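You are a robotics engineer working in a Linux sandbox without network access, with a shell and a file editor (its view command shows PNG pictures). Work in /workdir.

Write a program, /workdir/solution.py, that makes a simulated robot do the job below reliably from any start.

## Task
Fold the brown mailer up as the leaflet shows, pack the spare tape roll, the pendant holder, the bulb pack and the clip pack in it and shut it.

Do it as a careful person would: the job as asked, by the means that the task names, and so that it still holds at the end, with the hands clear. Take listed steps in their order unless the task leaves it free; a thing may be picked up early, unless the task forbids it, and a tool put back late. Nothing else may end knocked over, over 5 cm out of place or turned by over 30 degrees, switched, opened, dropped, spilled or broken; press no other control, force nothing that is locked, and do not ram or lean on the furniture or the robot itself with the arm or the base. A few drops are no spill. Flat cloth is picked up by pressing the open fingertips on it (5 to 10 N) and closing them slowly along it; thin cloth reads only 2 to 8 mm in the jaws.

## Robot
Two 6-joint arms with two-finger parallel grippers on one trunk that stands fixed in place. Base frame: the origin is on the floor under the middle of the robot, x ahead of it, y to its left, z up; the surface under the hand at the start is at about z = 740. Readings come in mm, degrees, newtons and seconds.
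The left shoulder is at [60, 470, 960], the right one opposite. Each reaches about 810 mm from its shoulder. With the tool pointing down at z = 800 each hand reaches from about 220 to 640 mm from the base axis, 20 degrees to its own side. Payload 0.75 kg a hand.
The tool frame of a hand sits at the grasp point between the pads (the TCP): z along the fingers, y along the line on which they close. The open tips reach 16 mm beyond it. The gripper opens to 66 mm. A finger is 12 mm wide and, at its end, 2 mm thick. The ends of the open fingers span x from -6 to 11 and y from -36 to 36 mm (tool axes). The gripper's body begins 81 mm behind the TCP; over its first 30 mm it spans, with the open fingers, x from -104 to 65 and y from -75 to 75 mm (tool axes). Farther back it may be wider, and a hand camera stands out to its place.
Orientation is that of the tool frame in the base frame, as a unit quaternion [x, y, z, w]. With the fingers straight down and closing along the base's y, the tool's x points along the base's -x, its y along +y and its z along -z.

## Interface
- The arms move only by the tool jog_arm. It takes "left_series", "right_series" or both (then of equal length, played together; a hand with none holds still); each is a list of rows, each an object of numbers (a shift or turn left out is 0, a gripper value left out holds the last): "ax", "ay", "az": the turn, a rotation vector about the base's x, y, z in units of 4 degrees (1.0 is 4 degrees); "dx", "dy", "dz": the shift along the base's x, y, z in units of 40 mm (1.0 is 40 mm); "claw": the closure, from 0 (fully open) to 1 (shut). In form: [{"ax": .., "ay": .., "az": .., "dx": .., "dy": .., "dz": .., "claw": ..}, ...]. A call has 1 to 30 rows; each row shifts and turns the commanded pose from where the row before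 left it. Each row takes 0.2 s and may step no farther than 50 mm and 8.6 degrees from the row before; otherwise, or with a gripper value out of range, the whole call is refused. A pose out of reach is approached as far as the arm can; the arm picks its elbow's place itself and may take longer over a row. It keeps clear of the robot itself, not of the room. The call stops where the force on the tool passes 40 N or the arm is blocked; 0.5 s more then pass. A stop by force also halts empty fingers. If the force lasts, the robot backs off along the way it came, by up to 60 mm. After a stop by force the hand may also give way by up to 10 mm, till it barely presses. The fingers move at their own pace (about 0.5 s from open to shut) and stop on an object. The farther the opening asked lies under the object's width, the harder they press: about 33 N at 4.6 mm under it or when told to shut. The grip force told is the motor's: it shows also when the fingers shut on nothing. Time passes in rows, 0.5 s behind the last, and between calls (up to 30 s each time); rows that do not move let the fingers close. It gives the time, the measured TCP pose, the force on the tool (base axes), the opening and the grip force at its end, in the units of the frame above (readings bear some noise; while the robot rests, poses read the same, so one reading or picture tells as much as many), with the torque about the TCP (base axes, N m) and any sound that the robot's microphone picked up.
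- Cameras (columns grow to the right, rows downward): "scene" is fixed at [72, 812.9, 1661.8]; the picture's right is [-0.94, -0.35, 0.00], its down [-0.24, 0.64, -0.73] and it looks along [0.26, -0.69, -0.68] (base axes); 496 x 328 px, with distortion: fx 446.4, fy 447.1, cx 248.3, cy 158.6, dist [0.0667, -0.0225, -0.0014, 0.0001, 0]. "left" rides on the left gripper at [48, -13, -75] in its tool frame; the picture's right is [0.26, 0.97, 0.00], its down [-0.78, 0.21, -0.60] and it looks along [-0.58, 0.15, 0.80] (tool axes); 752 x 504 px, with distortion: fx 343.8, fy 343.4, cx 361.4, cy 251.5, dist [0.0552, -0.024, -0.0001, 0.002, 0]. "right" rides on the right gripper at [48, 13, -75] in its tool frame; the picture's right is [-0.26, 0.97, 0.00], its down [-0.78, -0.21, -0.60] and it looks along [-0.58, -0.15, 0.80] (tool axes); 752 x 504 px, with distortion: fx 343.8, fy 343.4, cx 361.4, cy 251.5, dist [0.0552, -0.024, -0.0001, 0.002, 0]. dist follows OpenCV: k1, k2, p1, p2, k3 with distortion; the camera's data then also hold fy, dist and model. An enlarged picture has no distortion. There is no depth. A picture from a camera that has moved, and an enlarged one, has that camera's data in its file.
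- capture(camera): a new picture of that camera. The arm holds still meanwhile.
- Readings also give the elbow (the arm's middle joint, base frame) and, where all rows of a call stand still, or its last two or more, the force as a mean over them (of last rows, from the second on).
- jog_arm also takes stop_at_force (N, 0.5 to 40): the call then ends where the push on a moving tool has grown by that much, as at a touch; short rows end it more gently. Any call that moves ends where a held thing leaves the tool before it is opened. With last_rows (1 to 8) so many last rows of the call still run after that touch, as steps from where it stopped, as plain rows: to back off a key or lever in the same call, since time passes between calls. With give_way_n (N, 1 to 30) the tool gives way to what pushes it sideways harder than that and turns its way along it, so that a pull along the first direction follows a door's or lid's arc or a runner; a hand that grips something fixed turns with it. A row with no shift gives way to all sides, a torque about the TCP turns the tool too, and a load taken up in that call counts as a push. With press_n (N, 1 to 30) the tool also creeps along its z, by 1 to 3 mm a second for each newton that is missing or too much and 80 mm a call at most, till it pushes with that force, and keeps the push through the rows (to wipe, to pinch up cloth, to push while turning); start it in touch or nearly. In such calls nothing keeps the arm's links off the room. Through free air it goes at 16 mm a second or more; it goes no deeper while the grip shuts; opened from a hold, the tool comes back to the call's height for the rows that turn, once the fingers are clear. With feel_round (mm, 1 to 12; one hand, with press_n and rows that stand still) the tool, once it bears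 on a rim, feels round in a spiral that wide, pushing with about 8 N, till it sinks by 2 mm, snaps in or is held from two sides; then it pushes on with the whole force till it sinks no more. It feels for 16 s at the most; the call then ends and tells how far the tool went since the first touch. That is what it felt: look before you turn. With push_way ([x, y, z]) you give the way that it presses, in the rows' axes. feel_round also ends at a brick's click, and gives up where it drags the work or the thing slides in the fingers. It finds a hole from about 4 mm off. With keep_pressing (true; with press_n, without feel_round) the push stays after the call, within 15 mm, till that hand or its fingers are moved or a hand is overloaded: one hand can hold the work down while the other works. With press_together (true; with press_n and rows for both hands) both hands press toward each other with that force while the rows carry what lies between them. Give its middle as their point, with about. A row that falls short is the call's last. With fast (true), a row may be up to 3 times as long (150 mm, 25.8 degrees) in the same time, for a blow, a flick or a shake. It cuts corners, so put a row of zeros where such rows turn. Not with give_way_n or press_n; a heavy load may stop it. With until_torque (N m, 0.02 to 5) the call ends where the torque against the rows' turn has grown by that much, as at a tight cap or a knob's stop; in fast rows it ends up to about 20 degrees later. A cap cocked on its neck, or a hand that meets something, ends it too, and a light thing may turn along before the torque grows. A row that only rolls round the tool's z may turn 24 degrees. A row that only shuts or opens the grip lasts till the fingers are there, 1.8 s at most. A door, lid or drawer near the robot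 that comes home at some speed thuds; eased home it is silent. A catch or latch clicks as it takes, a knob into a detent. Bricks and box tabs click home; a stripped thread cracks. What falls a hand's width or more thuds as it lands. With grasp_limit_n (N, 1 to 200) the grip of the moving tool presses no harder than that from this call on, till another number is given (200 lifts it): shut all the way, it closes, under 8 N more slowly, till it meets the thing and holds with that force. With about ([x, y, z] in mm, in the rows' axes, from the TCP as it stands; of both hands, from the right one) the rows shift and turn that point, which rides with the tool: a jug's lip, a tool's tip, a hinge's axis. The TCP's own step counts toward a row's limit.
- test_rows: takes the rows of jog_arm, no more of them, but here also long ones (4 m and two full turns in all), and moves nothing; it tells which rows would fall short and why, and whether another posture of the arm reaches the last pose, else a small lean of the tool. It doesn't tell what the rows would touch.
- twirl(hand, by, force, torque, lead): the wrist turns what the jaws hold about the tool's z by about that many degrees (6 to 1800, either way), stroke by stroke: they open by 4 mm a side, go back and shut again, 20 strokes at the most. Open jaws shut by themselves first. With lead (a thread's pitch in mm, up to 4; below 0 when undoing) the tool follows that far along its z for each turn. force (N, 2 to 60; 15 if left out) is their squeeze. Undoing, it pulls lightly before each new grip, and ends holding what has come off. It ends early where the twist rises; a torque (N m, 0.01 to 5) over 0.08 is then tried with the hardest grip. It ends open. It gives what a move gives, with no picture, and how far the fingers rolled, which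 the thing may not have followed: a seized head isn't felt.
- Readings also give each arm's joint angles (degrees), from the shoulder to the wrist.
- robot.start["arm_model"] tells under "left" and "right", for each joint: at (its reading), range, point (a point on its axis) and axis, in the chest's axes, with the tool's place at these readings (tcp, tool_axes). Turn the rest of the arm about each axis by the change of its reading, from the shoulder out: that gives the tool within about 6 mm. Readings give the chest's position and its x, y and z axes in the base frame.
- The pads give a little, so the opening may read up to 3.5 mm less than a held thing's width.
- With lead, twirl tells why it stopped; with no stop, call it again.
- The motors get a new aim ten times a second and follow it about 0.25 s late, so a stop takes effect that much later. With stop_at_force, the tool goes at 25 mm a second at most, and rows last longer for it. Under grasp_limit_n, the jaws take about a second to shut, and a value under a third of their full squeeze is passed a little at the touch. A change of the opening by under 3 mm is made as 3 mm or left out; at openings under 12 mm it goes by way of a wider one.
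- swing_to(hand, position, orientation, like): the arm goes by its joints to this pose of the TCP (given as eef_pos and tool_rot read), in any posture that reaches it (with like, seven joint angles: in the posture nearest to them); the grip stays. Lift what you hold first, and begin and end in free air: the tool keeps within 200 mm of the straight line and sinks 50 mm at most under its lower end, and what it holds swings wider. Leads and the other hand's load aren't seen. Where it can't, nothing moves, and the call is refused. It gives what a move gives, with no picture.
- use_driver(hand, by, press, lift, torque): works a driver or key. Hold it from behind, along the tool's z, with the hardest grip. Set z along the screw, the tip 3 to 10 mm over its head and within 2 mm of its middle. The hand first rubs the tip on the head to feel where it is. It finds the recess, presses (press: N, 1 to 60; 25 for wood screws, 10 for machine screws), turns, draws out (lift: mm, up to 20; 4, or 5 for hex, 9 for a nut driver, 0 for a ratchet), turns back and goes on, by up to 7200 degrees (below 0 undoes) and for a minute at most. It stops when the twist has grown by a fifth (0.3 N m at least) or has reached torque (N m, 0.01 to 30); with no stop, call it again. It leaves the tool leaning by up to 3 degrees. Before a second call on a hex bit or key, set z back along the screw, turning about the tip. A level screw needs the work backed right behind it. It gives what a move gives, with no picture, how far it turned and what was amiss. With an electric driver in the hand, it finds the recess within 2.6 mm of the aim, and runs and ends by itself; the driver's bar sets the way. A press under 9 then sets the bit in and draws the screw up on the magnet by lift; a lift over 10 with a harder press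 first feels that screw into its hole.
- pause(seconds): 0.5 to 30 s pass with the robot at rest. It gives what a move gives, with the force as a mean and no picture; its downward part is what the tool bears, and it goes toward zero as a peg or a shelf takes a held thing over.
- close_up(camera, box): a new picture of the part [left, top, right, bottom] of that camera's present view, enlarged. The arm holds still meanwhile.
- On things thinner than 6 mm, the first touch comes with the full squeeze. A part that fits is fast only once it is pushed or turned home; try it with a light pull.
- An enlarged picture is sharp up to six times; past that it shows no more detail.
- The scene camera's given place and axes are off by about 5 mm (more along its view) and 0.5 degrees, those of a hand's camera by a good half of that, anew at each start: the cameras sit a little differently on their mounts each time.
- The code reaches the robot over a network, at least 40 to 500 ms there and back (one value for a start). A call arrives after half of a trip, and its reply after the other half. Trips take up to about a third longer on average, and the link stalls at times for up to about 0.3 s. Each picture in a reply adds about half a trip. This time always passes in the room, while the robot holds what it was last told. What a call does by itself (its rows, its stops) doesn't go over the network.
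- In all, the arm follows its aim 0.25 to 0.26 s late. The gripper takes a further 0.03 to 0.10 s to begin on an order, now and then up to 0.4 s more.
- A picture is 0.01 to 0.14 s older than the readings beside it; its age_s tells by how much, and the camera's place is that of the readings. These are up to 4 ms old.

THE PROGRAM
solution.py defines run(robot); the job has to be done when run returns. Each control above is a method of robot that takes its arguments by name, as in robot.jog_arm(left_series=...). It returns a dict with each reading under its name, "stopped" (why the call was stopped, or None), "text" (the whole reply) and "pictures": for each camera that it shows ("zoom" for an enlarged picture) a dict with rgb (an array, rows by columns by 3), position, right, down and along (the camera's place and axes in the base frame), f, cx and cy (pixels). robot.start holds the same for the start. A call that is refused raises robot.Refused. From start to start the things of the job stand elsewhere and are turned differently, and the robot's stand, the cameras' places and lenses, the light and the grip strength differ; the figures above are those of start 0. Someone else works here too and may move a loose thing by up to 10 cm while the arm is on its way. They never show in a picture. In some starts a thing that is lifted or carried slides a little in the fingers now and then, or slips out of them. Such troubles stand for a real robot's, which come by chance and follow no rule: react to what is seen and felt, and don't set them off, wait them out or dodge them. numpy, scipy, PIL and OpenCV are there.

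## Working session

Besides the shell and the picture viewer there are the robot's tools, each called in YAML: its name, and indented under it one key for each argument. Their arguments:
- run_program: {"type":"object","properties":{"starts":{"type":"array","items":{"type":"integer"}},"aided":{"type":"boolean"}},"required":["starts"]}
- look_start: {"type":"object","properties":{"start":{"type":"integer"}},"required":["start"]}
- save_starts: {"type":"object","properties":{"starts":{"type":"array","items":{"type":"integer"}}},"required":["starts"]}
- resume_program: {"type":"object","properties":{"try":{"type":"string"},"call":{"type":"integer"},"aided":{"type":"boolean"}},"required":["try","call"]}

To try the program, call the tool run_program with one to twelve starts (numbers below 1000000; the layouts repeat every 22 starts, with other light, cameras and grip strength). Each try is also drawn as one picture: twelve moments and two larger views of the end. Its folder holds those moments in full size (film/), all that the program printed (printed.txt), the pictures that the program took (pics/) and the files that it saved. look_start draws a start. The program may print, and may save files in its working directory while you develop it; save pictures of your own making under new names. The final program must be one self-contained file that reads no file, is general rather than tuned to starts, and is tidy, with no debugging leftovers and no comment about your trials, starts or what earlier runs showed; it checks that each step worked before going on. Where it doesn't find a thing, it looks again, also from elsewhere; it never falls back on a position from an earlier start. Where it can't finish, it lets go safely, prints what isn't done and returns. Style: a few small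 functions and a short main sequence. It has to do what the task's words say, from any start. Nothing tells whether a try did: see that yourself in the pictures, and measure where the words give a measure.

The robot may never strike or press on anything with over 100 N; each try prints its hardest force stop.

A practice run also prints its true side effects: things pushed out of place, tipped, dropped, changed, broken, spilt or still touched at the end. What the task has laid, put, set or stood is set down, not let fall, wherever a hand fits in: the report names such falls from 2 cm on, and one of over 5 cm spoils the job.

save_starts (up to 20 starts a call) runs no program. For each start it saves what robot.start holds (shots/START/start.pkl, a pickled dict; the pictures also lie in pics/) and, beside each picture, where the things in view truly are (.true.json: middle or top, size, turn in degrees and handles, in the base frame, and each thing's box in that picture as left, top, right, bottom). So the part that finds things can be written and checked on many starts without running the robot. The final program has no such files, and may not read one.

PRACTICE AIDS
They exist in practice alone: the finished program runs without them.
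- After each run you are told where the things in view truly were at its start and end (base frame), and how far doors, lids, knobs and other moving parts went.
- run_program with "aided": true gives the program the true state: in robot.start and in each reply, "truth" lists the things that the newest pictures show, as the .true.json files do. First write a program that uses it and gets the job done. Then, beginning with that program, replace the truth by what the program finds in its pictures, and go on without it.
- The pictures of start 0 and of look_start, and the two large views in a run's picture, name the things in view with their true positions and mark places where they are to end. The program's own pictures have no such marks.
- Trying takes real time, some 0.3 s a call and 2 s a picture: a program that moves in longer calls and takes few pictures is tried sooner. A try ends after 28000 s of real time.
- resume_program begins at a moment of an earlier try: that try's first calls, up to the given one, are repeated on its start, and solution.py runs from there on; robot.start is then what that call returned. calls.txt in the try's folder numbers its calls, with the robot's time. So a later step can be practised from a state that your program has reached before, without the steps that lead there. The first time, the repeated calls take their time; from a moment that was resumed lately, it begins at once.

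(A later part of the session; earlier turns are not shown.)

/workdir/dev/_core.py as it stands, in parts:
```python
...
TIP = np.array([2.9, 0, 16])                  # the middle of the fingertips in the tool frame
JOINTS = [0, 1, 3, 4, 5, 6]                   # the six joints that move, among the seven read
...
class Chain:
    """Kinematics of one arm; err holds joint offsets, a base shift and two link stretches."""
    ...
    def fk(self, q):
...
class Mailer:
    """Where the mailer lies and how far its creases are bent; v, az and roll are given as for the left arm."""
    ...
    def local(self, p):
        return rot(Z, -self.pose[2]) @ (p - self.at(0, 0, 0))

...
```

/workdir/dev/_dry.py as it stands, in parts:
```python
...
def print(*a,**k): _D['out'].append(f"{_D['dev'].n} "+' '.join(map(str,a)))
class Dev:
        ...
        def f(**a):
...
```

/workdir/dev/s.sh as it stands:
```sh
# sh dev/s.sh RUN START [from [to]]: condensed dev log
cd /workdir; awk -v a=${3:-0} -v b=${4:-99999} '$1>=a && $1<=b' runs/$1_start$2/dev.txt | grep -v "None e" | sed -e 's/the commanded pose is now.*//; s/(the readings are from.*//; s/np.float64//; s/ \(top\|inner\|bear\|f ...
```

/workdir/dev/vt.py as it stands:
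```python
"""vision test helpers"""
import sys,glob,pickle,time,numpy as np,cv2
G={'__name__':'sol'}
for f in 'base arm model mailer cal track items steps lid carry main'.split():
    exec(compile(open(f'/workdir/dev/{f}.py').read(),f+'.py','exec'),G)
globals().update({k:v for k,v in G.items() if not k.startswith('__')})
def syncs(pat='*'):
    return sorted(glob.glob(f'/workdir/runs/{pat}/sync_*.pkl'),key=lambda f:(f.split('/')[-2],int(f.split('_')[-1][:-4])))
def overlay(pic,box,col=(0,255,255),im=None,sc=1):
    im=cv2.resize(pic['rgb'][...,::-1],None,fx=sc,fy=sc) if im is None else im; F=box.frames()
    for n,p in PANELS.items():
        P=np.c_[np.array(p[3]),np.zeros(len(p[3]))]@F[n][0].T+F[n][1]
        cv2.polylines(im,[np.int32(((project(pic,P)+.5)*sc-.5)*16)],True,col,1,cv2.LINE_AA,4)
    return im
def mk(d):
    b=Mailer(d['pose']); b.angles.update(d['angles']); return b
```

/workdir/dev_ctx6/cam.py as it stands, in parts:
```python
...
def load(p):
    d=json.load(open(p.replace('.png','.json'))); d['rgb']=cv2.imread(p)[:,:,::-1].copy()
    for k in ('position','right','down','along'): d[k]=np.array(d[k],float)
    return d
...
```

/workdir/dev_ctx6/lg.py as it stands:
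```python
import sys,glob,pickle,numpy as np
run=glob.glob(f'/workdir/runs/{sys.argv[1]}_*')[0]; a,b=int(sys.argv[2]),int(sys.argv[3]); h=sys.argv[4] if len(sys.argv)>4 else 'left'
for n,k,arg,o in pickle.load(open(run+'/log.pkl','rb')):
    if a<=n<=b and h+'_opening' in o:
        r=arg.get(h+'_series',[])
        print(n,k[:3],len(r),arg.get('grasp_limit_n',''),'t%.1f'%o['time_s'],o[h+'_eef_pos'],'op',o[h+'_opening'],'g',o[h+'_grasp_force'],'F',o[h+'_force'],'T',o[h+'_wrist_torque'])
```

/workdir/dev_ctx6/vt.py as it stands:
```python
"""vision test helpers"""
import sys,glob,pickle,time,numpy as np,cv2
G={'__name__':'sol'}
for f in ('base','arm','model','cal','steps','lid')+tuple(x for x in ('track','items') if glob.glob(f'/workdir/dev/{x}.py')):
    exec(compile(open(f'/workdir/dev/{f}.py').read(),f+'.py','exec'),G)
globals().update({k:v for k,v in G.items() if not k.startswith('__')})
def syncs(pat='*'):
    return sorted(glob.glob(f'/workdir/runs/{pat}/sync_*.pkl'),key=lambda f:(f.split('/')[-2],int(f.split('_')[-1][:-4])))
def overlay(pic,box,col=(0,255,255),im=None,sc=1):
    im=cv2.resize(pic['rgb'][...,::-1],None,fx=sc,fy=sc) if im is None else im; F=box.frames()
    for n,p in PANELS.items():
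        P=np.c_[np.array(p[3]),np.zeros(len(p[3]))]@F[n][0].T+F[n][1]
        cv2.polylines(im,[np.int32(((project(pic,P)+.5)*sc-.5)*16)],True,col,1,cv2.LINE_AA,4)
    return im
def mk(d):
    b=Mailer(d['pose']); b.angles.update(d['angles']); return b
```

run_program:
  starts: [1,6,7,11,12,14,15,16]
  aided: true

```text
start 1: the program ran to its end; ended at 1594 s after 995 calls; force stops 1, the hardest at 50 N; side effects: none; picture: runs/066_start1/film.png
truly, at the start (base frame, mm): brown mailer middle [351.0, 22.0, 741.0], turned -91.0 degrees; spare tape roll middle [274.0, 319.0, 748.0], turned 29.0 degrees; brown mailer inside top [355.0, 22.0, 743.0], turned -91.0 degrees; pendant holder middle [469.0, 210.0, 756.0], turned -87.0 degrees; bulb pack middle [334.0, -284.0, 755.0], turned -98.0 degrees; clip pack middle [497.0, -294.0, 751.0], turned -97.0 degrees; brown mailer left wall top middle [354.0, 177.0, 741.0], turned to 0.0 degrees (shut 90.0, open 0.0); brown mailer left outer wall middle [354.0, 145.0, 741.0], turned to -0.0 degrees (shut 90.0, open 0.0); brown mailer left inner wall middle [355.0, 209.0, 741.0], turned to 0.0 degrees (shut 90.0, open 0.0); brown mailer left back ear middle [438.0, 135.0, 741.0], turned to 0.0 degrees (shut 90.0, open 0.0); brown mailer left front ear middle [269.0, 139.0, 741.0], turned to -0.0 degrees (shut 90.0, open 0.0); brown mailer left lid wing middle [524.0, 122.0, 741.0], turned to 0.0 degrees (shut 90.0, open 0.0); brown mailer back wall middle [437.0, 20.0, 741.0], turned to -0.0 degrees (shut 90.0, open 0.0); brown mailer front wall middle [266.0, 24.0, 741.0], turned to 0.0 degrees (shut 90.0, open 0.0); brown mailer right inner wall middle [347.0, -164.0, 741.0], turned to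 0.0 degrees (shut 90.0, open 0.0); brown mailer right wall top middle [347.0, -133.0, 741.0], turned to 0.0 degrees (shut 90.0, open 0.0)
truly, at the end (base frame, mm): brown mailer right wall top middle [392.0, -96.0, 799.0], turned to 91.2 degrees (shut 90.0, open 0.0); brown mailer left wall top middle [382.0, 84.0, 800.0], turned to 89.1 degrees (shut 90.0, open 0.0); brown mailer right outer wall middle [393.0, -99.0, 771.0], turned to 89.5 degrees (shut 90.0, open 0.0); brown mailer left outer wall middle [382.0, 87.0, 771.0], turned to 89.5 degrees (shut 90.0, open 0.0); brown mailer right inner wall middle [392.0, -92.0, 771.0], turned to 88.1 degrees (shut 90.0, open 0.0); brown mailer left lid wing middle [383.0, 74.0, 776.0], turned to 96.2 degrees (shut 90.0, open 0.0)
truly, parts that move: brown mailer left wall top turns from 90 (shut) to 0 (open) degrees: 0 at the start, 0 to 99.1 on the way, 89.1 at the end; brown mailer left outer wall turns from 90 (shut) to 0 (open) degrees: -0 at the start, -0.1 to 90.7 on the way, 89.5 at the end; brown mailer left inner wall turns from 90 (shut) to 0 (open) degrees: 0 at the start, 0 to 107.6 on the way, 90.2 at the end; brown mailer left back ear turns from 90 (shut) to 0 (open) degrees: 0 at the start, -78.8 to 158.8 on the way, 89.5 at the end; brown mailer left front ear turns from 90 (shut) to 0 (open) degrees: -0 at the start, -75.3 to 170.5 on the way, 89.5 at the end; brown mailer left lid wing turns from 90 (shut) to 0 (open) degrees: 0 at the start, -1.1 to 172 on the way, 96.2 at the end; brown mailer back wall turns from 90 (shut) to 0 (open) degrees: -0 at the start, -0 to 162.6 on the way, 91 at the end; brown mailer front wall turns from 90 (shut) to 0 (open) degrees: 0 at the start, 0 to 161.6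 on the way, 89.3 at the end
993 The mailer is folded, packed and shut.

start 6: the program ran to its end; ended at 1433 s after 729 calls; force stops 2, the hardest at 48 N; side effects: none; picture: runs/066_start6/film.png
truly, at the start (base frame, mm): brown mailer middle [333.0, -27.0, 741.0], turned -75.0 degrees; spare tape roll middle [299.0, 341.0, 748.0], turned 41.0 degrees; brown mailer inside top [337.0, -26.0, 743.0], turned -75.0 degrees; pendant holder middle [492.0, 252.0, 756.0], turned -58.0 degrees; bulb pack middle [277.0, -307.0, 755.0], turned -54.0 degrees; clip pack middle [507.0, -306.0, 751.0], turned -88.0 degrees; brown mailer right wall top middle [372.0, -177.0, 741.0], turned to 0.0 degrees (shut 90.0, open 0.0); brown mailer right outer wall middle [364.0, -146.0, 741.0], turned to -0.0 degrees (shut 90.0, open 0.0); brown mailer right inner wall middle [380.0, -208.0, 741.0], turned to 0.0 degrees (shut 90.0, open 0.0); brown mailer right back ear middle [443.0, -117.0, 741.0], turned to 0.0 degrees (shut 90.0, open 0.0); brown mailer right front ear middle [280.0, -159.0, 741.0], turned to -0.0 degrees (shut 90.0, open 0.0); brown mailer right lid wing middle [524.0, -84.0, 741.0], turned to 0.0 degrees (shut 90.0, open 0.0); brown mailer back wall middle [416.0, -6.0, 741.0], turned to -0.0 degrees (shut 90.0, open 0.0); brown mailer left outer wall middle [302.0, 91.0, 741.0], turned to -0.0 degrees (shut 90.0, open 0.0); brown mailer left wall top middle [294.0, 123.0, 741.0], turned to 0.0 degrees (shut 90.0, open 0.0); brown mailer left back ear middle [385.0, 105.0, 741.0], turned to 0.0 degrees (shut 90.0, open 0.0)
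truly, at the end (base frame, mm): brown mailer middle [390.0, -4.0, 741.0], turned -93.0 degrees; spare tape roll middle [374.0, 476.0, 748.0], turned 41.0 degrees; brown mailer inside top [394.0, -4.0, 743.0], turned -93.0 degrees; pendant holder middle [491.0, 475.0, 756.0], turned -58.0 degrees; bulb pack middle [370.0, -480.0, 755.0], turned 0.0 degrees; clip pack middle [486.0, -479.0, 751.0], turned 0.0 degrees; brown mailer right inner wall middle [379.0, -190.0, 746.0], turned to 8.9 degrees (shut 90.0, open 0.0); brown mailer right lid wing middle [442.0, -110.0, 855.0], turned to 0.0 degrees (shut 90.0, open 0.0); brown mailer left wall top middle [397.0, 124.0, 790.0], turned to 55.7 degrees (shut 90.0, open 0.0); brown mailer left lid wing middle [440.0, 92.0, 856.0], turned to 36.8 degrees (shut 90.0, open 0.0); brown mailer right wall top middle [381.0, -159.0, 742.0], turned to -1.1 degrees (shut 90.0, open 0.0); brown mailer left inner wall middle [395.0, 95.0, 799.0], turned to 61.9 degrees (shut 90.0, open 0.0); brown mailer left outer wall middle [396.0, 107.0, 764.0], turned to 51.8 degrees (shut 90.0, open 0.0); brown mailer right outer wall middle [383.0, -126.0, 742.0], turned to 0.3 degrees (shut 90.0, open 0.0); brown mailer right front ear middle [353.0, -94.0, 769.0], turned to 84.3 degrees (shut 90.0, open 0.0); brown mailer left front ear middle [363.0, 89.0, 769.0], turned to 86.1 degrees (shut 90.0, open 0.0)
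truly, parts that move: brown mailer right wall top turns from 90 (shut) to 0 (open) degrees: 0 at the start, -4.2 to 7.5 on the way, -1.1 at the end; brown mailer right outer wall turns from 90 (shut) to 0 (open) degrees: -0 at the start, -2.8 to 1.9 on the way, 0.3 at the end; brown mailer right inner wall turns from 90 (shut) to 0 (open) degrees: 0 at the start, 0 to 31.4 on the way, 8.9 at the end; brown mailer right back ear turns from 90 (shut) to 0 (open) degrees: 0 at the start, -78.8 to 159.2 on the way, 81.7 at the end; brown mailer right front ear turns from 90 (shut) to 0 (open) degrees: -0 at the start, -48.8 to 172 on the way, 84.3 at the end; brown mailer right lid wing turns from 90 (shut) to 0 (open) degrees: 0 at the start, 0 to 0 on the way, 0 at the end; brown mailer back wall turns from 90 (shut) to 0 (open) degrees: -0 at the start, -0 to 162.6 on the way, 90 at the end; brown mailer left outer wall turns from 90 (shut) to 0 (open) degrees: -0 at the start, -4 to 90.5 on the way, 51.8 at the end
723 Not done: folding the left side.

start 7: the program ran to its end; ended at 1900 s after 969 calls; force stops 0; side effects: none; picture: runs/066_start7/film.png
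truly, at the start (base frame, mm): brown mailer middle [347.0, -49.0, 741.0], turned -111.0 degrees; spare tape roll middle [432.0, 273.0, 748.0], turned 16.0 degrees; brown mailer inside top [351.0, -50.0, 743.0], turned -111.0 degrees; pendant holder middle [310.0, 228.0, 756.0], turned -81.0 degrees; bulb pack middle [345.0, -287.0, 755.0], turned -111.0 degrees; clip pack middle [419.0, -302.0, 751.0], turned -86.0 degrees; brown mailer right back ear middle [384.0, -186.0, 741.0], turned to 0.0 degrees (shut 90.0, open 0.0); brown mailer right outer wall middle [303.0, -163.0, 741.0], turned to -0.0 degrees (shut 90.0, open 0.0); brown mailer right wall top middle [292.0, -194.0, 741.0], turned to 0.0 degrees (shut 90.0, open 0.0); brown mailer right inner wall middle [280.0, -223.0, 741.0], turned to 0.0 degrees (shut 90.0, open 0.0); brown mailer right lid wing middle [469.0, -207.0, 741.0], turned to 0.0 degrees (shut 90.0, open 0.0); brown mailer back wall middle [427.0, -80.0, 741.0], turned to -0.0 degrees (shut 90.0, open 0.0); brown mailer right front ear middle [227.0, -126.0, 741.0], turned to -0.0 degrees (shut 90.0, open 0.0); brown mailer lid middle [505.0, -110.0, 741.0], turned to -0.0 degrees (shut 90.0, open 0.0); brown mailer front wall middle [268.0, -18.0, 741.0], turned to 0.0 degrees (shut 90.0, open 0.0); brown mailer tuck flap middle [580.0, -139.0, 741.0], turned to -0.0 degrees (shut 90.0, open 0.0)
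truly, at the end (base frame, mm): brown mailer right wall top middle [392.0, -93.0, 799.0], turned to 91.8 degrees (shut 90.0, open 0.0); brown mailer left wall top middle [383.0, 87.0, 800.0], turned to 88.4 degrees (shut 90.0, open 0.0); brown mailer right outer wall middle [392.0, -96.0, 771.0], turned to 89.5 degrees (shut 90.0, open 0.0); brown mailer right inner wall middle [392.0, -89.0, 771.0], turned to 87.5 degrees (shut 90.0, open 0.0); brown mailer left outer wall middle [383.0, 90.0, 771.0], turned to 89.5 degrees (shut 90.0, open 0.0); brown mailer left lid wing middle [384.0, 76.0, 776.0], turned to 97.8 degrees (shut 90.0, open 0.0)
truly, parts that move: brown mailer right back ear turns from 90 (shut) to 0 (open) degrees: 0 at the start, -45.1 to 159.6 on the way, 89.5 at the end; brown mailer right outer wall turns from 90 (shut) to 0 (open) degrees: -0 at the start, -4.5 to 90.4 on the way, 89.5 at the end; brown mailer right wall top turns from 90 (shut) to 0 (open) degrees: 0 at the start, -4.2 to 98.4 on the way, 91.8 at the end; brown mailer right inner wall turns from 90 (shut) to 0 (open) degrees: 0 at the start, 0 to 107.3 on the way, 87.5 at the end; brown mailer right lid wing turns from 90 (shut) to 0 (open) degrees: 0 at the start, 0 to 172 on the way, 97.8 at the end; brown mailer back wall turns from 90 (shut) to 0 (open) degrees: -0 at the start, -0 to 162.5 on the way, 90.9 at the end; brown mailer right front ear turns from 90 (shut) to 0 (open) degrees: -0 at the start, -63 to 172 on the way, 89.5 at the end; brown mailer lid turns from 90 (shut) to 0 (open) degrees: -0 at the start, -0.7 to 91.5 on the way, 91.5 at the end
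969 The mailer is folded, packed and shut.

start 11: the program ran to its end; ended at 1843 s after 1248 calls; force stops 0; side effects: none; picture: runs/066_start11/film.png
truly, at the start (base frame, mm): brown mailer middle [341.0, 20.0, 741.0], turned -68.0 degrees; spare tape roll middle [438.0, 314.0, 748.0], turned 45.0 degrees; brown mailer inside top [345.0, 22.0, 743.0], turned -68.0 degrees; pendant holder middle [567.0, 281.0, 756.0], turned -67.0 degrees; bulb pack middle [416.0, -295.0, 755.0], turned -118.0 degrees; clip pack middle [532.0, -299.0, 751.0], turned -57.0 degrees; brown mailer right inner wall middle [411.0, -153.0, 741.0], turned to 0.0 degrees (shut 90.0, open 0.0); brown mailer right wall top middle [399.0, -123.0, 741.0], turned to 0.0 degrees (shut 90.0, open 0.0); brown mailer right outer wall middle [387.0, -93.0, 741.0], turned to -0.0 degrees (shut 90.0, open 0.0); brown mailer right back ear middle [462.0, -54.0, 741.0], turned to 0.0 degrees (shut 90.0, open 0.0); brown mailer left back ear middle [376.0, 158.0, 741.0], turned to 0.0 degrees (shut 90.0, open 0.0); brown mailer left lid wing middle [460.0, 180.0, 741.0], turned to 0.0 degrees (shut 90.0, open 0.0); brown mailer left wall top middle [283.0, 164.0, 741.0], turned to 0.0 degrees (shut 90.0, open 0.0); brown mailer left outer wall middle [295.0, 134.0, 741.0], turned to -0.0 degrees (shut 90.0, open 0.0); brown mailer left inner wall middle [271.0, 193.0, 741.0], turned to 0.0 degrees (shut 90.0, open 0.0); brown mailer front wall middle [262.0, -12.0, 741.0], turned to 0.0 degrees (shut 90.0, open 0.0)
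truly, at the end (base frame, mm): brown mailer middle [379.0, -8.0, 741.0], turned -88.0 degrees; bulb pack middle [349.0, 23.0, 758.0], turned -88.0 degrees; clip pack middle [356.0, -40.0, 754.0], turned 93.0 degrees; brown mailer right lid wing middle [380.0, -88.0, 817.0], turned to 95.8 degrees (shut 90.0, open 0.0); brown mailer right wall top middle [382.0, -98.0, 799.0], turned to 91.1 degrees (shut 90.0, open 0.0); brown mailer left lid wing middle [375.0, 72.0, 817.0], turned to 94.7 degrees (shut 90.0, open 0.0); brown mailer left wall top middle [376.0, 82.0, 800.0], turned to 89.7 degrees (shut 90.0, open 0.0); brown mailer right outer wall middle [382.0, -101.0, 771.0], turned to 89.5 degrees (shut 90.0, open 0.0); brown mailer left outer wall middle [376.0, 86.0, 771.0], turned to 89.5 degrees (shut 90.0, open 0.0); brown mailer tuck flap middle [322.0, -9.0, 863.0], turned to 44.9 degrees (shut 90.0, open 0.0)
truly, parts that move: brown mailer right inner wall turns from 90 (shut) to 0 (open) degrees: 0 at the start, 0 to 109.6 on the way, 88.2 at the end; brown mailer right wall top turns from 90 (shut) to 0 (open) degrees: 0 at the start, -3.9 to 98.3 on the way, 91.1 at the end; brown mailer right outer wall turns from 90 (shut) to 0 (open) degrees: -0 at the start, -4 to 90.5 on the way, 89.5 at the end; brown mailer right back ear turns from 90 (shut) to 0 (open) degrees: 0 at the start, -48 to 153.8 on the way, 89.5 at the end; brown mailer left back ear turns from 90 (shut) to 0 (open) degrees: 0 at the start, -78.8 to 161 on the way, 89.5 at the end; brown mailer left lid wing turns from 90 (shut) to 0 (open) degrees: 0 at the start, 0 to 172 on the way, 94.7 at the end; brown mailer left wall top turns from 90 (shut) to 0 (open) degrees: 0 at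 the start, 0 to 98.7 on the way, 89.7 at the end; brown mailer left outer wall turns from 90 (shut) to 0 (open) degrees: -0 at the start, -0.2 to 90.5 on the way, 89.5 at the end
1242 Not done: shutting the lid.

start 12: the program ran to its end; ended at 1964 s after 1043 calls; force stops 0; side effects: none; picture: runs/066_start12/film.png
truly, at the start (base frame, mm): brown mailer middle [327.0, -6.0, 741.0], turned -95.0 degrees; spare tape roll middle [378.0, 311.0, 748.0], turned 45.0 degrees; brown mailer inside top [331.0, -7.0, 743.0], turned -95.0 degrees; pendant holder middle [467.0, 268.0, 756.0], turned -91.0 degrees; bulb pack middle [318.0, -304.0, 755.0], turned -64.0 degrees; clip pack middle [446.0, -303.0, 751.0], turned -118.0 degrees; brown mailer right back ear middle [402.0, -128.0, 741.0], turned to 0.0 degrees (shut 90.0, open 0.0); brown mailer right wall top middle [315.0, -161.0, 741.0], turned to 0.0 degrees (shut 90.0, open 0.0); brown mailer right inner wall middle [312.0, -192.0, 741.0], turned to 0.0 degrees (shut 90.0, open 0.0); brown mailer right outer wall middle [317.0, -128.0, 741.0], turned to -0.0 degrees (shut 90.0, open 0.0); brown mailer left inner wall middle [342.0, 180.0, 741.0], turned to 0.0 degrees (shut 90.0, open 0.0); brown mailer left wall top middle [340.0, 148.0, 741.0], turned to 0.0 degrees (shut 90.0, open 0.0); brown mailer right lid wing middle [489.0, -123.0, 741.0], turned to 0.0 degrees (shut 90.0, open 0.0); brown mailer left outer wall middle [337.0, 116.0, 741.0], turned to -0.0 degrees (shut 90.0, open 0.0); brown mailer left back ear middle [420.0, 101.0, 741.0], turned to 0.0 degrees (shut 90.0, open 0.0); brown mailer right front ear middle [234.0, -114.0, 741.0], turned to -0.0 degrees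 (shut 90.0, open 0.0)
truly, at the end (base frame, mm): brown mailer middle [385.0, -4.0, 741.0], turned -87.0 degrees; bulb pack middle [360.0, 26.0, 758.0], turned 93.0 degrees; brown mailer left wall top middle [380.0, 87.0, 800.0], turned to 89.3 degrees (shut 90.0, open 0.0); brown mailer left lid wing middle [379.0, 76.0, 816.0], turned to 97.2 degrees (shut 90.0, open 0.0); brown mailer left outer wall middle [380.0, 90.0, 771.0], turned to 89.5 degrees (shut 90.0, open 0.0)
truly, parts that move: brown mailer right back ear turns from 90 (shut) to 0 (open) degrees: 0 at the start, -45.1 to 150.5 on the way, 89.5 at the end; brown mailer right wall top turns from 90 (shut) to 0 (open) degrees: 0 at the start, -4 to 99.1 on the way, 92 at the end; brown mailer right inner wall turns from 90 (shut) to 0 (open) degrees: 0 at the start, 0 to 108.1 on the way, 87.3 at the end; brown mailer right outer wall turns from 90 (shut) to 0 (open) degrees: -0 at the start, -3.3 to 90.4 on the way, 89.5 at the end; brown mailer left inner wall turns from 90 (shut) to 0 (open) degrees: 0 at the start, 0 to 109.3 on the way, 90 at the end; brown mailer left wall top turns from 90 (shut) to 0 (open) degrees: 0 at the start, 0 to 98.9 on the way, 89.3 at the end; brown mailer right lid wing turns from 90 (shut) to 0 (open) degrees: 0 at the start, 0 to 172 on the way, 97.3 at the end; brown mailer left outer wall turns from 90 (shut) to 0 (open) degrees: -0 at the start, -0.1 to 90.4 on the way, 89.5 at the end
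1037 Not done: shutting the lid.

start 14: the program ran to its end; ended at 1902 s after 977 calls; force stops 0; side effects: spares left roll is still touched; picture: runs/066_start14/film.png
truly, at the start (base frame, mm): brown mailer middle [333.0, 39.0, 741.0], turned -89.0 degrees; spare tape roll middle [296.0, 328.0, 748.0], turned 11.0 degrees; brown mailer inside top [337.0, 40.0, 743.0], turned -89.0 degrees; pendant holder middle [520.0, 266.0, 756.0], turned -108.0 degrees; bulb pack middle [322.0, -309.0, 755.0], turned -49.0 degrees; clip pack middle [491.0, -306.0, 751.0], turned -85.0 degrees; brown mailer left inner wall middle [331.0, 226.0, 741.0], turned to 0.0 degrees (shut 90.0, open 0.0); brown mailer left wall top middle [331.0, 194.0, 741.0], turned to 0.0 degrees (shut 90.0, open 0.0); brown mailer left outer wall middle [331.0, 162.0, 741.0], turned to -0.0 degrees (shut 90.0, open 0.0); brown mailer left back ear middle [416.0, 155.0, 741.0], turned to 0.0 degrees (shut 90.0, open 0.0); brown mailer right wall top middle [334.0, -115.0, 741.0], turned to 0.0 degrees (shut 90.0, open 0.0); brown mailer right inner wall middle [335.0, -147.0, 741.0], turned to 0.0 degrees (shut 90.0, open 0.0); brown mailer right outer wall middle [334.0, -83.0, 741.0], turned to -0.0 degrees (shut 90.0, open 0.0); brown mailer left front ear middle [247.0, 153.0, 741.0], turned to -0.0 degrees (shut 90.0, open 0.0); brown mailer right front ear middle [250.0, -76.0, 741.0], turned to -0.0 degrees (shut 90.0, open 0.0); brown mailer right back ear middle [418.0, -74.0, 741.0], turned to 0.0 degrees (shut 90.0, open 0.0)
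truly, at the end (base frame, mm): brown mailer left wall top middle [338.0, 460.0, 1000.0], turned to 90.2 degrees (shut 90.0, open 0.0); brown mailer left lid wing middle [339.0, 476.0, 981.0], turned to 97.6 degrees (shut 90.0, open 0.0); brown mailer left outer wall middle [338.0, 487.0, 991.0], turned to 89.5 degrees (shut 90.0, open 0.0); brown mailer left front ear middle [306.0, 487.0, 987.0], turned to 89.5 degrees (shut 90.0, open 0.0); brown mailer lid middle [341.0, 424.0, 918.0], turned to 91.1 degrees (shut 90.0, open 0.0); brown mailer back wall middle [396.0, 448.0, 908.0], turned to 90.8 degrees (shut 90.0, open 0.0); brown mailer tuck flap middle [287.0, 448.0, 905.0], turned to 88.4 degrees (shut 90.0, open 0.0); brown mailer front wall middle [284.0, 448.0, 905.0], turned to 89.4 degrees (shut 90.0, open 0.0); brown mailer right wall top middle [343.0, 384.0, 837.0], turned to 92.7 degrees (shut 90.0, open 0.0); brown mailer right inner wall middle [343.0, 412.0, 828.0], turned to 86.7 degrees (shut 90.0, open 0.0); brown mailer right outer wall middle [343.0, 409.0, 822.0], turned to 89.5 degrees (shut 90.0, open 0.0)
truly, parts that move: brown mailer left inner wall turns from 90 (shut) to 0 (open) degrees: 0 at the start, 0 to 99.9 on the way, 89.1 at the end; brown mailer left wall top turns from 90 (shut) to 0 (open) degrees: 0 at the start, -0.1 to 99 on the way, 90.2 at the end; brown mailer left outer wall turns from 90 (shut) to 0 (open) degrees: -0 at the start, -1.6 to 90.4 on the way, 89.5 at the end; brown mailer left back ear turns from 90 (shut) to 0 (open) degrees: 0 at the start, -78.8 to 167.6 on the way, 89.5 at the end; brown mailer right wall top turns from 90 (shut) to 0 (open) degrees: 0 at the start, -3.4 to 99.3 on the way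, 92.7 at the end; brown mailer right inner wall turns from 90 (shut) to 0 (open) degrees: 0 at the start, 0 to 106.2 on the way, 86.7 at the end; brown mailer right outer wall turns from 90 (shut) to 0 (open) degrees: -0 at the start, -2.7 to 90.5 on the way, 89.5 at the end; brown mailer left front ear turns from 90 (shut) to 0 (open) degrees: -0 at the start, -77 to 170.5 on the way, 89.5 at the end
971 Not done: the mailer cannot be made out.

start 15: the program ran to its end; ended at 1210 s after 673 calls; force stops 3, the hardest at 46 N; side effects: none; picture: runs/066_start15/film.png
truly, at the start (base frame, mm): brown mailer middle [334.0, 21.0, 741.0], turned -119.0 degrees; spare tape roll middle [385.0, 315.0, 748.0], turned 34.0 degrees; brown mailer inside top [338.0, 19.0, 743.0], turned -119.0 degrees; pendant holder middle [506.0, 210.0, 756.0], turned -51.0 degrees; bulb pack middle [425.0, -323.0, 755.0], turned -89.0 degrees; clip pack middle [545.0, -309.0, 751.0], turned -58.0 degrees; brown mailer right back ear middle [353.0, -120.0, 741.0], turned to 0.0 degrees (shut 90.0, open 0.0); brown mailer left front ear middle [315.0, 162.0, 741.0], turned to -0.0 degrees (shut 90.0, open 0.0); brown mailer right wall top middle [260.0, -115.0, 741.0], turned to 0.0 degrees (shut 90.0, open 0.0); brown mailer right outer wall middle [275.0, -87.0, 741.0], turned to -0.0 degrees (shut 90.0, open 0.0); brown mailer left outer wall middle [393.0, 128.0, 741.0], turned to -0.0 degrees (shut 90.0, open 0.0); brown mailer right inner wall middle [245.0, -143.0, 741.0], turned to 0.0 degrees (shut 90.0, open 0.0); brown mailer left wall top middle [408.0, 157.0, 741.0], turned to 0.0 degrees (shut 90.0, open 0.0); brown mailer front wall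 middle [259.0, 62.0, 741.0], turned to 0.0 degrees (shut 90.0, open 0.0); brown mailer right lid wing middle [434.0, -151.0, 741.0], turned to 0.0 degrees (shut 90.0, open 0.0); brown mailer left inner wall middle [424.0, 185.0, 741.0], turned to 0.0 degrees (shut 90.0, open 0.0)
truly, at the end (base frame, mm): brown mailer middle [390.0, -4.0, 742.0], turned -88.0 degrees; spare tape roll middle [377.0, 479.0, 748.0], turned 34.0 degrees; brown mailer inside top [394.0, -3.0, 743.0], turned -88.0 degrees; pendant holder middle [492.0, 479.0, 756.0], turned -51.0 degrees; bulb pack middle [374.0, -481.0, 755.0], turned 0.0 degrees; clip pack middle [489.0, -481.0, 751.0], turned 0.0 degrees; brown mailer right inner wall middle [396.0, -190.0, 746.0], turned to 9.5 degrees (shut 90.0, open 0.0); brown mailer left lid wing middle [449.0, 102.0, 855.0], turned to 1.0 degrees (shut 90.0, open 0.0); brown mailer right lid wing middle [456.0, -105.0, 855.0], turned to 0.0 degrees (shut 90.0, open 0.0); brown mailer left wall top middle [385.0, 125.0, 790.0], turned to 58.4 degrees (shut 90.0, open 0.0); brown mailer left inner wall middle [386.0, 104.0, 814.0], turned to 22.5 degrees (shut 90.0, open 0.0); brown mailer right wall top middle [395.0, -158.0, 742.0], turned to -1.2 degrees (shut 90.0, open 0.0); brown mailer left outer wall middle [386.0, 108.0, 764.0], turned to 51.3 degrees (shut 90.0, open 0.0); brown mailer right outer wall middle [394.0, -126.0, 742.0], turned to 0.1 degrees (shut 90.0, open 0.0); brown mailer right front ear middle [361.0, -95.0, 770.0], turned to 89.3 degrees (shut 90.0, open 0.0); brown mailer left front ear middle [354.0, 86.0, 770.0], turned to 87.4 degrees (shut 90.0, open 0.0)
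truly, parts that move: brown mailer right back ear turns from 90 (shut) to 0 (open) degrees: 0 at the start, -45.1 to 163 on the way, 83.4 at the end; brown mailer left front ear turns from 90 (shut) to 0 (open) degrees: -0 at the start, -76.4 to 169.6 on the way, 87.4 at the end; brown mailer right wall top turns from 90 (shut) to 0 (open) degrees: 0 at the start, -4.2 to 6.4 on the way, -1.2 at the end; brown mailer right outer wall turns from 90 (shut) to 0 (open) degrees: -0 at the start, -3.4 to 1.6 on the way, 0.1 at the end; brown mailer left outer wall turns from 90 (shut) to 0 (open) degrees: -0 at the start, -0.1 to 90.8 on the way, 51.3 at the end; brown mailer right inner wall turns from 90 (shut) to 0 (open) degrees: 0 at the start, 0 to 33.3 on the way, 9.5 at the end; brown mailer left wall top turns from 90 (shut) to 0 (open) degrees: 0 at the start, 0 to 99.2 on the way, 58.4 at the end; brown mailer front wall turns from 90 (shut) to 0 (open) degrees: 0 at the start, 0 to 162 on the way, 88.2 at the end
666 Not done: folding the left side.

start 16: the program ran to its end; ended at 1915 s after 1023 calls; force stops 0; side effects: none; picture: runs/066_start16/film.png
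truly, at the start (base frame, mm): brown mailer middle [319.0, -15.0, 741.0], turned -98.0 degrees; spare tape roll middle [346.0, 342.0, 748.0], turned 30.0 degrees; brown mailer inside top [323.0, -15.0, 743.0], turned -98.0 degrees; pendant holder middle [573.0, 224.0, 756.0], turned -89.0 degrees; bulb pack middle [390.0, -317.0, 755.0], turned -78.0 degrees; clip pack middle [510.0, -336.0, 751.0], turned -76.0 degrees; brown mailer left outer wall middle [337.0, 107.0, 741.0], turned to -0.0 degrees (shut 90.0, open 0.0); brown mailer left wall top middle [341.0, 139.0, 741.0], turned to 0.0 degrees (shut 90.0, open 0.0); brown mailer right back ear middle [386.0, -140.0, 741.0], turned to 0.0 degrees (shut 90.0, open 0.0); brown mailer left inner wall middle [346.0, 170.0, 741.0], turned to 0.0 degrees (shut 90.0, open 0.0); brown mailer right inner wall middle [293.0, -200.0, 741.0], turned to 0.0 degrees (shut 90.0, open 0.0); brown mailer right wall top middle [297.0, -168.0, 741.0], turned to 0.0 degrees (shut 90.0, open 0.0); brown mailer right outer wall middle [302.0, -136.0, 741.0], turned to -0.0 degrees (shut 90.0, open 0.0); brown mailer left front ear middle [252.0, 111.0, 741.0], turned to -0.0 degrees (shut 90.0, open 0.0); brown mailer left back ear middle [419.0, 87.0, 741.0], turned to 0.0 degrees (shut 90.0, open 0.0); brown mailer right lid wing middle [473.0, -141.0, 741.0], turned to 0.0 degrees (shut 90.0, open 0.0)
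truly, at the end (base frame, mm): brown mailer right wall top middle [387.0, -93.0, 799.0], turned to 92.3 degrees (shut 90.0, open 0.0); brown mailer left wall top middle [379.0, 87.0, 800.0], turned to 89.2 degrees (shut 90.0, open 0.0); brown mailer right outer wall middle [388.0, -97.0, 771.0], turned to 89.5 degrees (shut 90.0, open 0.0); brown mailer right inner wall middle [387.0, -90.0, 771.0], turned to 87.0 degrees (shut 90.0, open 0.0); brown mailer left outer wall middle [379.0, 90.0, 771.0], turned to 89.5 degrees (shut 90.0, open 0.0); brown mailer left inner wall middle [380.0, 83.0, 771.0], turned to 90.1 degrees (shut 90.0, open 0.0); brown mailer left lid wing middle [381.0, 76.0, 776.0], turned to 97.6 degrees (shut 90.0, open 0.0)
truly, parts that move: brown mailer left outer wall turns from 90 (shut) to 0 (open) degrees: -0 at the start, -0.3 to 90.5 on the way, 89.5 at the end; brown mailer left wall top turns from 90 (shut) to 0 (open) degrees: 0 at the start, 0 to 97.8 on the way, 89.2 at the end; brown mailer right back ear turns from 90 (shut) to 0 (open) degrees: 0 at the start, -62.5 to 159 on the way, 89.5 at the end; brown mailer left inner wall turns from 90 (shut) to 0 (open) degrees: 0 at the start, 0 to 109.7 on the way, 90.1 at the end; brown mailer right inner wall turns from 90 (shut) to 0 (open) degrees: 0 at the start, 0 to 109.6 on the way, 87 at the end; brown mailer right wall top turns from 90 (shut) to 0 (open) degrees: 0 at the start, -4 to 98.8 on the way, 92.3 at the end; brown mailer right outer wall turns from 90 (shut) to 0 (open) degrees: -0 at the start, -3.5 to 90.5 on the way, 89.5 at the end; brown mailer left front ear turns from 90 (shut) to 0 (open) degrees: -0 at the start, -76.8 to 168.4 on the way, 89.5 at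 the end
1023 The mailer is folded, packed and shut.
```

```bash
cd /workdir; for s in 1 7 11 12 14 16; do echo "== $s"; sh dev/s.sh 066 $s | grep -v " item " | grep "^[0-9]* shut\|stopped\|Not done\|: " | sed -e 's/e \[[^]]*\]//' | cut -c1-130; done; for s in 6 15; do echo "== $s"; sh dev/s.sh 066 $s 480 | sed -e 's/e \[[^]]*\]//' | cut -c1-150; done
```

```text
== 1
568 folding the left side: no way for the left arm to [385. 69. 783.]: it found no way there; nothing moved
597 !stopped ['fold_side:1445', 'fold:1438', 'latch_side:1013', 'move:276'] stopped in row 2 (left hand): the force on the tool pa
597 folding the left side: a move was stopped: stopped in row 2 (left hand): the force on the tool passed its limit at 50 N 
993 shut 2 818 [384 -4 3]  lid=94 tuck=82(88)
== 7
969 shut 2 846 [382 -4 3]  lid=93 tuck=83(88)
== 11
1145 shut 2 621 [384 -5 1]  lid=47 tuck=44 topR=65(91) innerR=114(88)
1177 shut 2 607 [383 -7 1]  lid=50 tuck=44 topR=65(91) innerR=114(88)
1210 shut 2 618 [383 -8 1]  lid=51 tuck=42(45) topR=65(91) innerR=114(88)
1242 shut 2 615 [382 -9 1]  lid=52 tuck=44 topR=65(91) innerR=114(88)
1242 Not done: shutting the lid.
== 12
943 shut 2 631 [384 1 3]  lid=49 tuck=46
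974 shut 2 626 [384 0 3]  lid=51 tuck=45
1005 shut 2 608 [385 0 3]  lid=52 tuck=44
1037 shut 2 590 [384 0 3]  lid=53 tuck=45
1037 Not done: shutting the lid.
== 14
953 shut 2 79 [342 190 -25]  back=85(91) lid=-5(91) tuck=30(88) wingR=99(89)
962 shut 2 40 [340 172 11]  back=85(91) lid=-17(91) tuck=28(88) wingR=99(89)
971 shut 2 28 [408 164 34]  back=85(91) lid=-17(91) tuck=30(88) wingR=99(89)
971 Not done: the mailer cannot be made out.
== 16
1023 shut 2 852 [380 -4 3]  lid=93 tuck=84(88)
== 6
506 square_walls 2 604 [384 0 -3]  front=87(90) back=90 wingL=2(23) innerR=0(9)
530 square_walls 2 632 [384 -1 -3]  front=85(92) back=90 wingL=2(23) innerR=0(9)
551 fold 1 302 [384 -1 -3]  back=75 outerL=32? topL=-2 innerL=16(13)
586 folding the left side: the tabs did not click
601 fold_side 2 697 [385 2 -3]  front=86(89) back=82 outerL=48(52) topL=27(33) innerL=81(72) wingL=2(38) innerR=0(9)
620 !stopped ['fold_side:1445', 'fold:1438', 'latch_side:1016', 'move:276'] stopped in row 3 (left hand): the force on the tool passed its limit a
620 folding the left side: a move was stopped: stopped in row 3 (left hand): the force on the tool passed its limit at 48 N 
634 fold_side 2 631 [386 0 -3]  front=87 back=89 outerL=57 topL=34(39) innerL=82(76) wingL=3(38) innerR=0(9)
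675 folding the left side: the tabs did not click
690 fold_side 2 639 [389 -3 -5]  front=88 back=86 outerL=53 topL=23(35) innerL=87(74) wingL=3(37) innerR=0(9)
709 !stopped ['fold_side:1445', 'fold:1438', 'latch_side:1016', 'move:276'] stopped in row 5 (left hand): the force on the tool passed its limit a
709 folding the left side: a move was stopped: stopped in row 5 (left hand): the force on the tool passed its limit at 47 N 
723 fold_side 2 650 [389 -4 -3]  front=88 back=89 outerL=49(52) topL=21(56) innerL=100(62) wingL=3(37) innerR=0(9)
723 Not done: folding the left side.
== 15
480 fold_ears 2 802 [387 7 -2]  front=79 back=83 innerR=1(9) bearR=83 fearR=88
509 square_walls 2 654 [385 6 -2]  front=84(90) back=92 innerL=6(10) innerR=1(9)
533 square_walls 2 668 [384 5 -2]  front=83(92) back=92 innerL=5(10) innerR=1(9)
557 fold 1 307 [384 2 -2]  back=86 outerL=32? topL=-0 innerL=13
564 folding the left side: no way for the left arm to [386. 74. 801.]: it found no way there; nothing moved
579 fold_side 2 764 [380 4 0]  front=86(88) back=85 outerL=51 topL=48(53) innerL=43(38) innerR=2(9)
595 !stopped ['fold_side:1445', 'fold:1438', 'latch_side:1013', 'move:276'] stopped in row 2 (left hand): the force on the tool passed its limit a
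595 folding the left side: a move was stopped: stopped in row 2 (left hand): the force on the tool passed its limit at 46 N 
610 fold_side 2 708 [382 2 1]  front=86 back=88 outerL=52 topL=34(56) innerL=45(22) innerR=2(10)
623 !stopped ['fold_side:1445', 'fold:1437', 'roll_side:1005', 'move:276'] stopped in row 4 (left hand): the force on the tool passed its limit a
623 folding the left side: a move was stopped: stopped in row 4 (left hand): the force on the tool passed its limit at 40 N 
638 fold_side 2 714 [383 -1 2]  front=87 back=87 outerL=50 topL=19(58) innerL=66(22) innerR=1(10)
651 !stopped ['fold_side:1445', 'fold:1437', 'roll_side:1005', 'move:276'] stopped in row 5 (left hand): the force on the tool passed its limit a
651 folding the left side: a move was stopped: stopped in row 5 (left hand): the force on the tool passed its limit at 40 N 
666 fold_side 2 717 [385 -2 2]  front=87 back=87 outerL=51 topL=16(58) innerL=68(22) innerR=2(10)
666 Not done: folding the left side.
```

```bash
cd /workdir && python3 dev/lg.py 066 14 912 946 l lid topL innerL | cut -c1-130 | grep -v "park\|watch" | tail -9; python3 - <<'E'
import sys; sys.path.insert(0,'/workdir/dev')
from vt import *
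np.set_printoptions(precision=1,suppress=True)
for run in ['066_start14','066_start16','066_start7','066_start1','065_start4','065_start9','065_start2']:
    run='/workdir/runs/'+run
    cks=sorted(glob.glob(run+'/ck_*.pkl'),key=lambda f:int(f.split('_')[-1][:-4]))
    L=pickle.load(open(run+'/log.pkl','rb')); out=[]
    n0=[n for n,k,a,o in L if any('shut_lid' in w for w in o['where'])][0]
    ck=pickle.load(open([c for c in cks if int(c.split('_')[-1][:-4])<n0][-1],'rb')); box=Mailer(ck[2]['pose'])
    ch=Chain.__new__(Chain); ch.__dict__.update(ck[4][0]['true'])
    for n,k,a,o in L:
        if n in (n0-1,n0+6,n0+10) and 'left_opening' in o:
            p,R=ch.fk(np.array(o['left_joint angles'])[JOINTS])[:2]; out+=[box.local(p+R@TIP)]
    print(run[-11:],*out)
E
for s in 11 12; do n=$(grep -m1 "^[0-9]* shut " runs/066_start$s/dev.txt | cut -d' ' -f1); python3 dev/lg.py 066 $s $((n-25)) $n r lid tuck | grep "shut_lid\|lift" | tail -9 | cut -c1-130; done;  python3 dev/lg.py 066 16 995 1023 r lid tuck | grep "shut_lid\|lift" | tail -8 | cut -c1-130
```

```text
921 pin_side:1116 jog 1 [328,431,262] lag [-2,1,2] op 0.0 F [5,0,1] M[383,-13]3t0 topL=90 
922 pin_side:1117 swi 0 [375,131,110] lag [45,-299,-150] op 0.0 F [2,0,2] M[383,-13]3t0 lid=0 topL=90 innerL=89 
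923 press:802 jog 5 [380,81,72] lag [2,1,3] op 0.0 F [1,-1,-1] M[383,-13]3t0 lid=0 topL=90 innerL=89 
924 press:803 jog 3 [379,81,71] lag [1,1,2] op 0.0 F [0,0,-1] M[383,-13]3t0 lid=0 topL=90 innerL=89 
925 press:803 jog 3 [379,81,70] lag [1,1,1] op 0.0 F [-3,1,0] M[383,-13]3t0 lid=0 topL=90 innerL=89 
926 press:803 jog 3 [379,79,70] lag [1,-1,1] op 0.0 F [2,-2,-1] M[383,-13]3t0 lid=0 topL=90 innerL=89 
927 press:803 jog 3 [378,81,68] lag [0,1,-1] op 0.0 F [0,0,-2] M[383,-13]3t0 lid=0 topL=90 innerL=89 
928 press:804 jog 3 [378,80,61] lag [0,0,1] op 0.0 F [6,-4,18] M[383,-13]3t0 lid=0 topL=95 innerL=86 
945 unpin:837 jog 13 [346,249,109] lag [-2,0,-1] op 0.0 F [-2,1,-2] M[354,176]5t16 lid=91 topL=94 innerL=85 
066_start14 [ 0.1 90.2 60.7] [-0.5 90.7 60.3] [-0.5 90.7 60.3]
066_start16 [ 0.3 90.5 61. ] [-0.4 90.2 61.1] [-0.1 90.4 60.9]
/066_start7 [ 0.2 89.9 59.5] [ 0.8 89.8 59.8] [ 0.3 89.5 59.5]
/066_start1 [ 0.  90.7 60.1] [-0.1 90.6 60.4] [ 0.3 90.7 60.3]
/065_start4 [ 0.1 89.8 60.5] [ 0.1 89.7 60.2] [ 0.6 89.6 60.9]
/065_start9 [-1.  90.1 60.8] [-0.3 90.  61. ] [-1.3 90.2 60.3]
/065_start2 [-0.7 91.9 58.5] [-0.7 91.7 58.2] [-0.6 92.1 57.8]
1127 shut_lid:1139 jog 3 [450,49,186] lag [1,1,1] op 20.0 F [-4,-5,-2] M[381,-4]1t0 lid=-0 tuck=58 
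1128 shut_lid:1140 jog 17 [352,48,135] lag [-3,2,4] op 20.2 F [2,1,4] M[381,-4]1t0 lid=46 tuck=58 
1129 shut_lid:1144 jog 3 [347,49,122] lag [-4,2,4] op 55.0 F [2,1,4] M[381,-4]1t0 lid=47 tuck=63 
1130 shut_lid:1144 jog 6 [348,49,97] lag [-7,3,0] op 38.6 F [1,7,0] M[381,-4]1t0 lid=58 tuck=98 
1131 shut_lid:1144 jog 5 [345,52,90] lag [-2,5,15] op 41.0 F [-3,-5,14] M[381,-4]1t0 lid=62 tuck=100 
1132 shut_lid:1144 jog 7 [336,46,87] lag [3,-1,2] op 55.6 F [-5,-6,2] M[381,-4]1t0 lid=71 tuck=58 
1133 shut_lid:1144 jog 2 [331,44,74] lag [1,-2,0] op 55.7 F [2,2,4] M[381,-4]1t0 lid=81 tuck=58 
1134 shut_lid:1144 jog 3 [331,43,66] lag [2,-3,7] op 55.3 F [-1,-3,13] M[381,-4]1t0 lid=86 tuck=39 
1135 lift:769 jog 6 [329,46,126] lag [0,0,-4] op 55.6 F [0,-1,-1] M[381,-4]1t0 lid=52 tuck=45 
925 shut_lid:1139 jog 3 [447,55,188] lag [0,1,3] op 20.4 F [5,5,2] M[385,-3]3t0 lid=-0 tuck=59 
926 shut_lid:1140 jog 17 [352,51,136] lag [-2,2,5] op 20.4 F [2,0,5] M[385,-3]3t0 lid=45 tuck=59 
927 shut_lid:1144 jog 3 [347,52,124] lag [-2,2,6] op 55.2 F [2,1,5] M[385,-3]3t0 lid=45 tuck=65 
928 shut_lid:1144 jog 6 [348,52,97] lag [-7,3,-1] op 38.8 F [1,8,-1] M[385,-3]3t0 lid=58 tuck=101 
929 shut_lid:1144 jog 5 [345,52,88] lag [-2,4,13] op 41.2 F [-3,-5,12] M[385,-3]3t0 lid=62 tuck=102 
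930 shut_lid:1144 jog 7 [333,49,88] lag [1,1,4] op 56.8 F [-5,-6,3] M[385,-3]3t0 lid=70 tuck=59 
931 shut_lid:1144 jog 2 [330,48,75] lag [1,0,2] op 56.8 F [3,4,5] M[385,-3]3t0 lid=80 tuck=59 
932 shut_lid:1144 jog 3 [330,46,65] lag [2,-2,6] op 56.4 F [0,1,16] M[385,-3]3t0 lid=87 tuck=42 
933 lift:769 jog 6 [328,49,128] lag [0,1,-2] op 56.8 F [0,1,-1] M[385,-3]3t0 lid=51 tuck=46 
1006 shut_lid:1140 jog 12 [348,47,134] lag [-3,3,3] op 20.4 F [-2,-4,2] M[383,-3]2t0 lid=46 tuck=61 
1007 shut_lid:1144 jog 3 [343,47,121] lag [-4,3,4] op 54.9 F [2,1,5] M[383,-3]2t0 lid=47 tuck=66 
1008 shut_lid:1144 jog 6 [345,48,98] lag [-7,3,0] op 38.7 F [0,7,1] M[383,-3]2t0 lid=58 tuck=103 
1009 shut_lid:1144 jog 5 [337,47,77] lag [-6,3,2] op 39.9 F [0,1,6] M[383,-3]2t0 lid=71 tuck=103 
1010 shut_lid:1144 jog 7 [333,43,88] lag [4,-1,3] op 54.6 F [-3,-7,3] M[383,-3]3t0 lid=70 tuck=102 
1011 shut_lid:1144 jog 2 [328,42,72] lag [2,-2,-2] op 54.6 F [1,-1,3] M[383,-3]3t0 lid=82 tuck=96 
1012 shut_lid:1144 jog 3 [326,40,59] lag [1,-3,0] op 56.1 F [1,-2,16] M[383,-3]3t0 lid=92 tuck=88 
1013 lift:769 jog 6 [322,43,130] lag [-2,-1,0] op 57.0 F [0,1,0] M[383,-3]3t0 lid=92 tuck=88 
```

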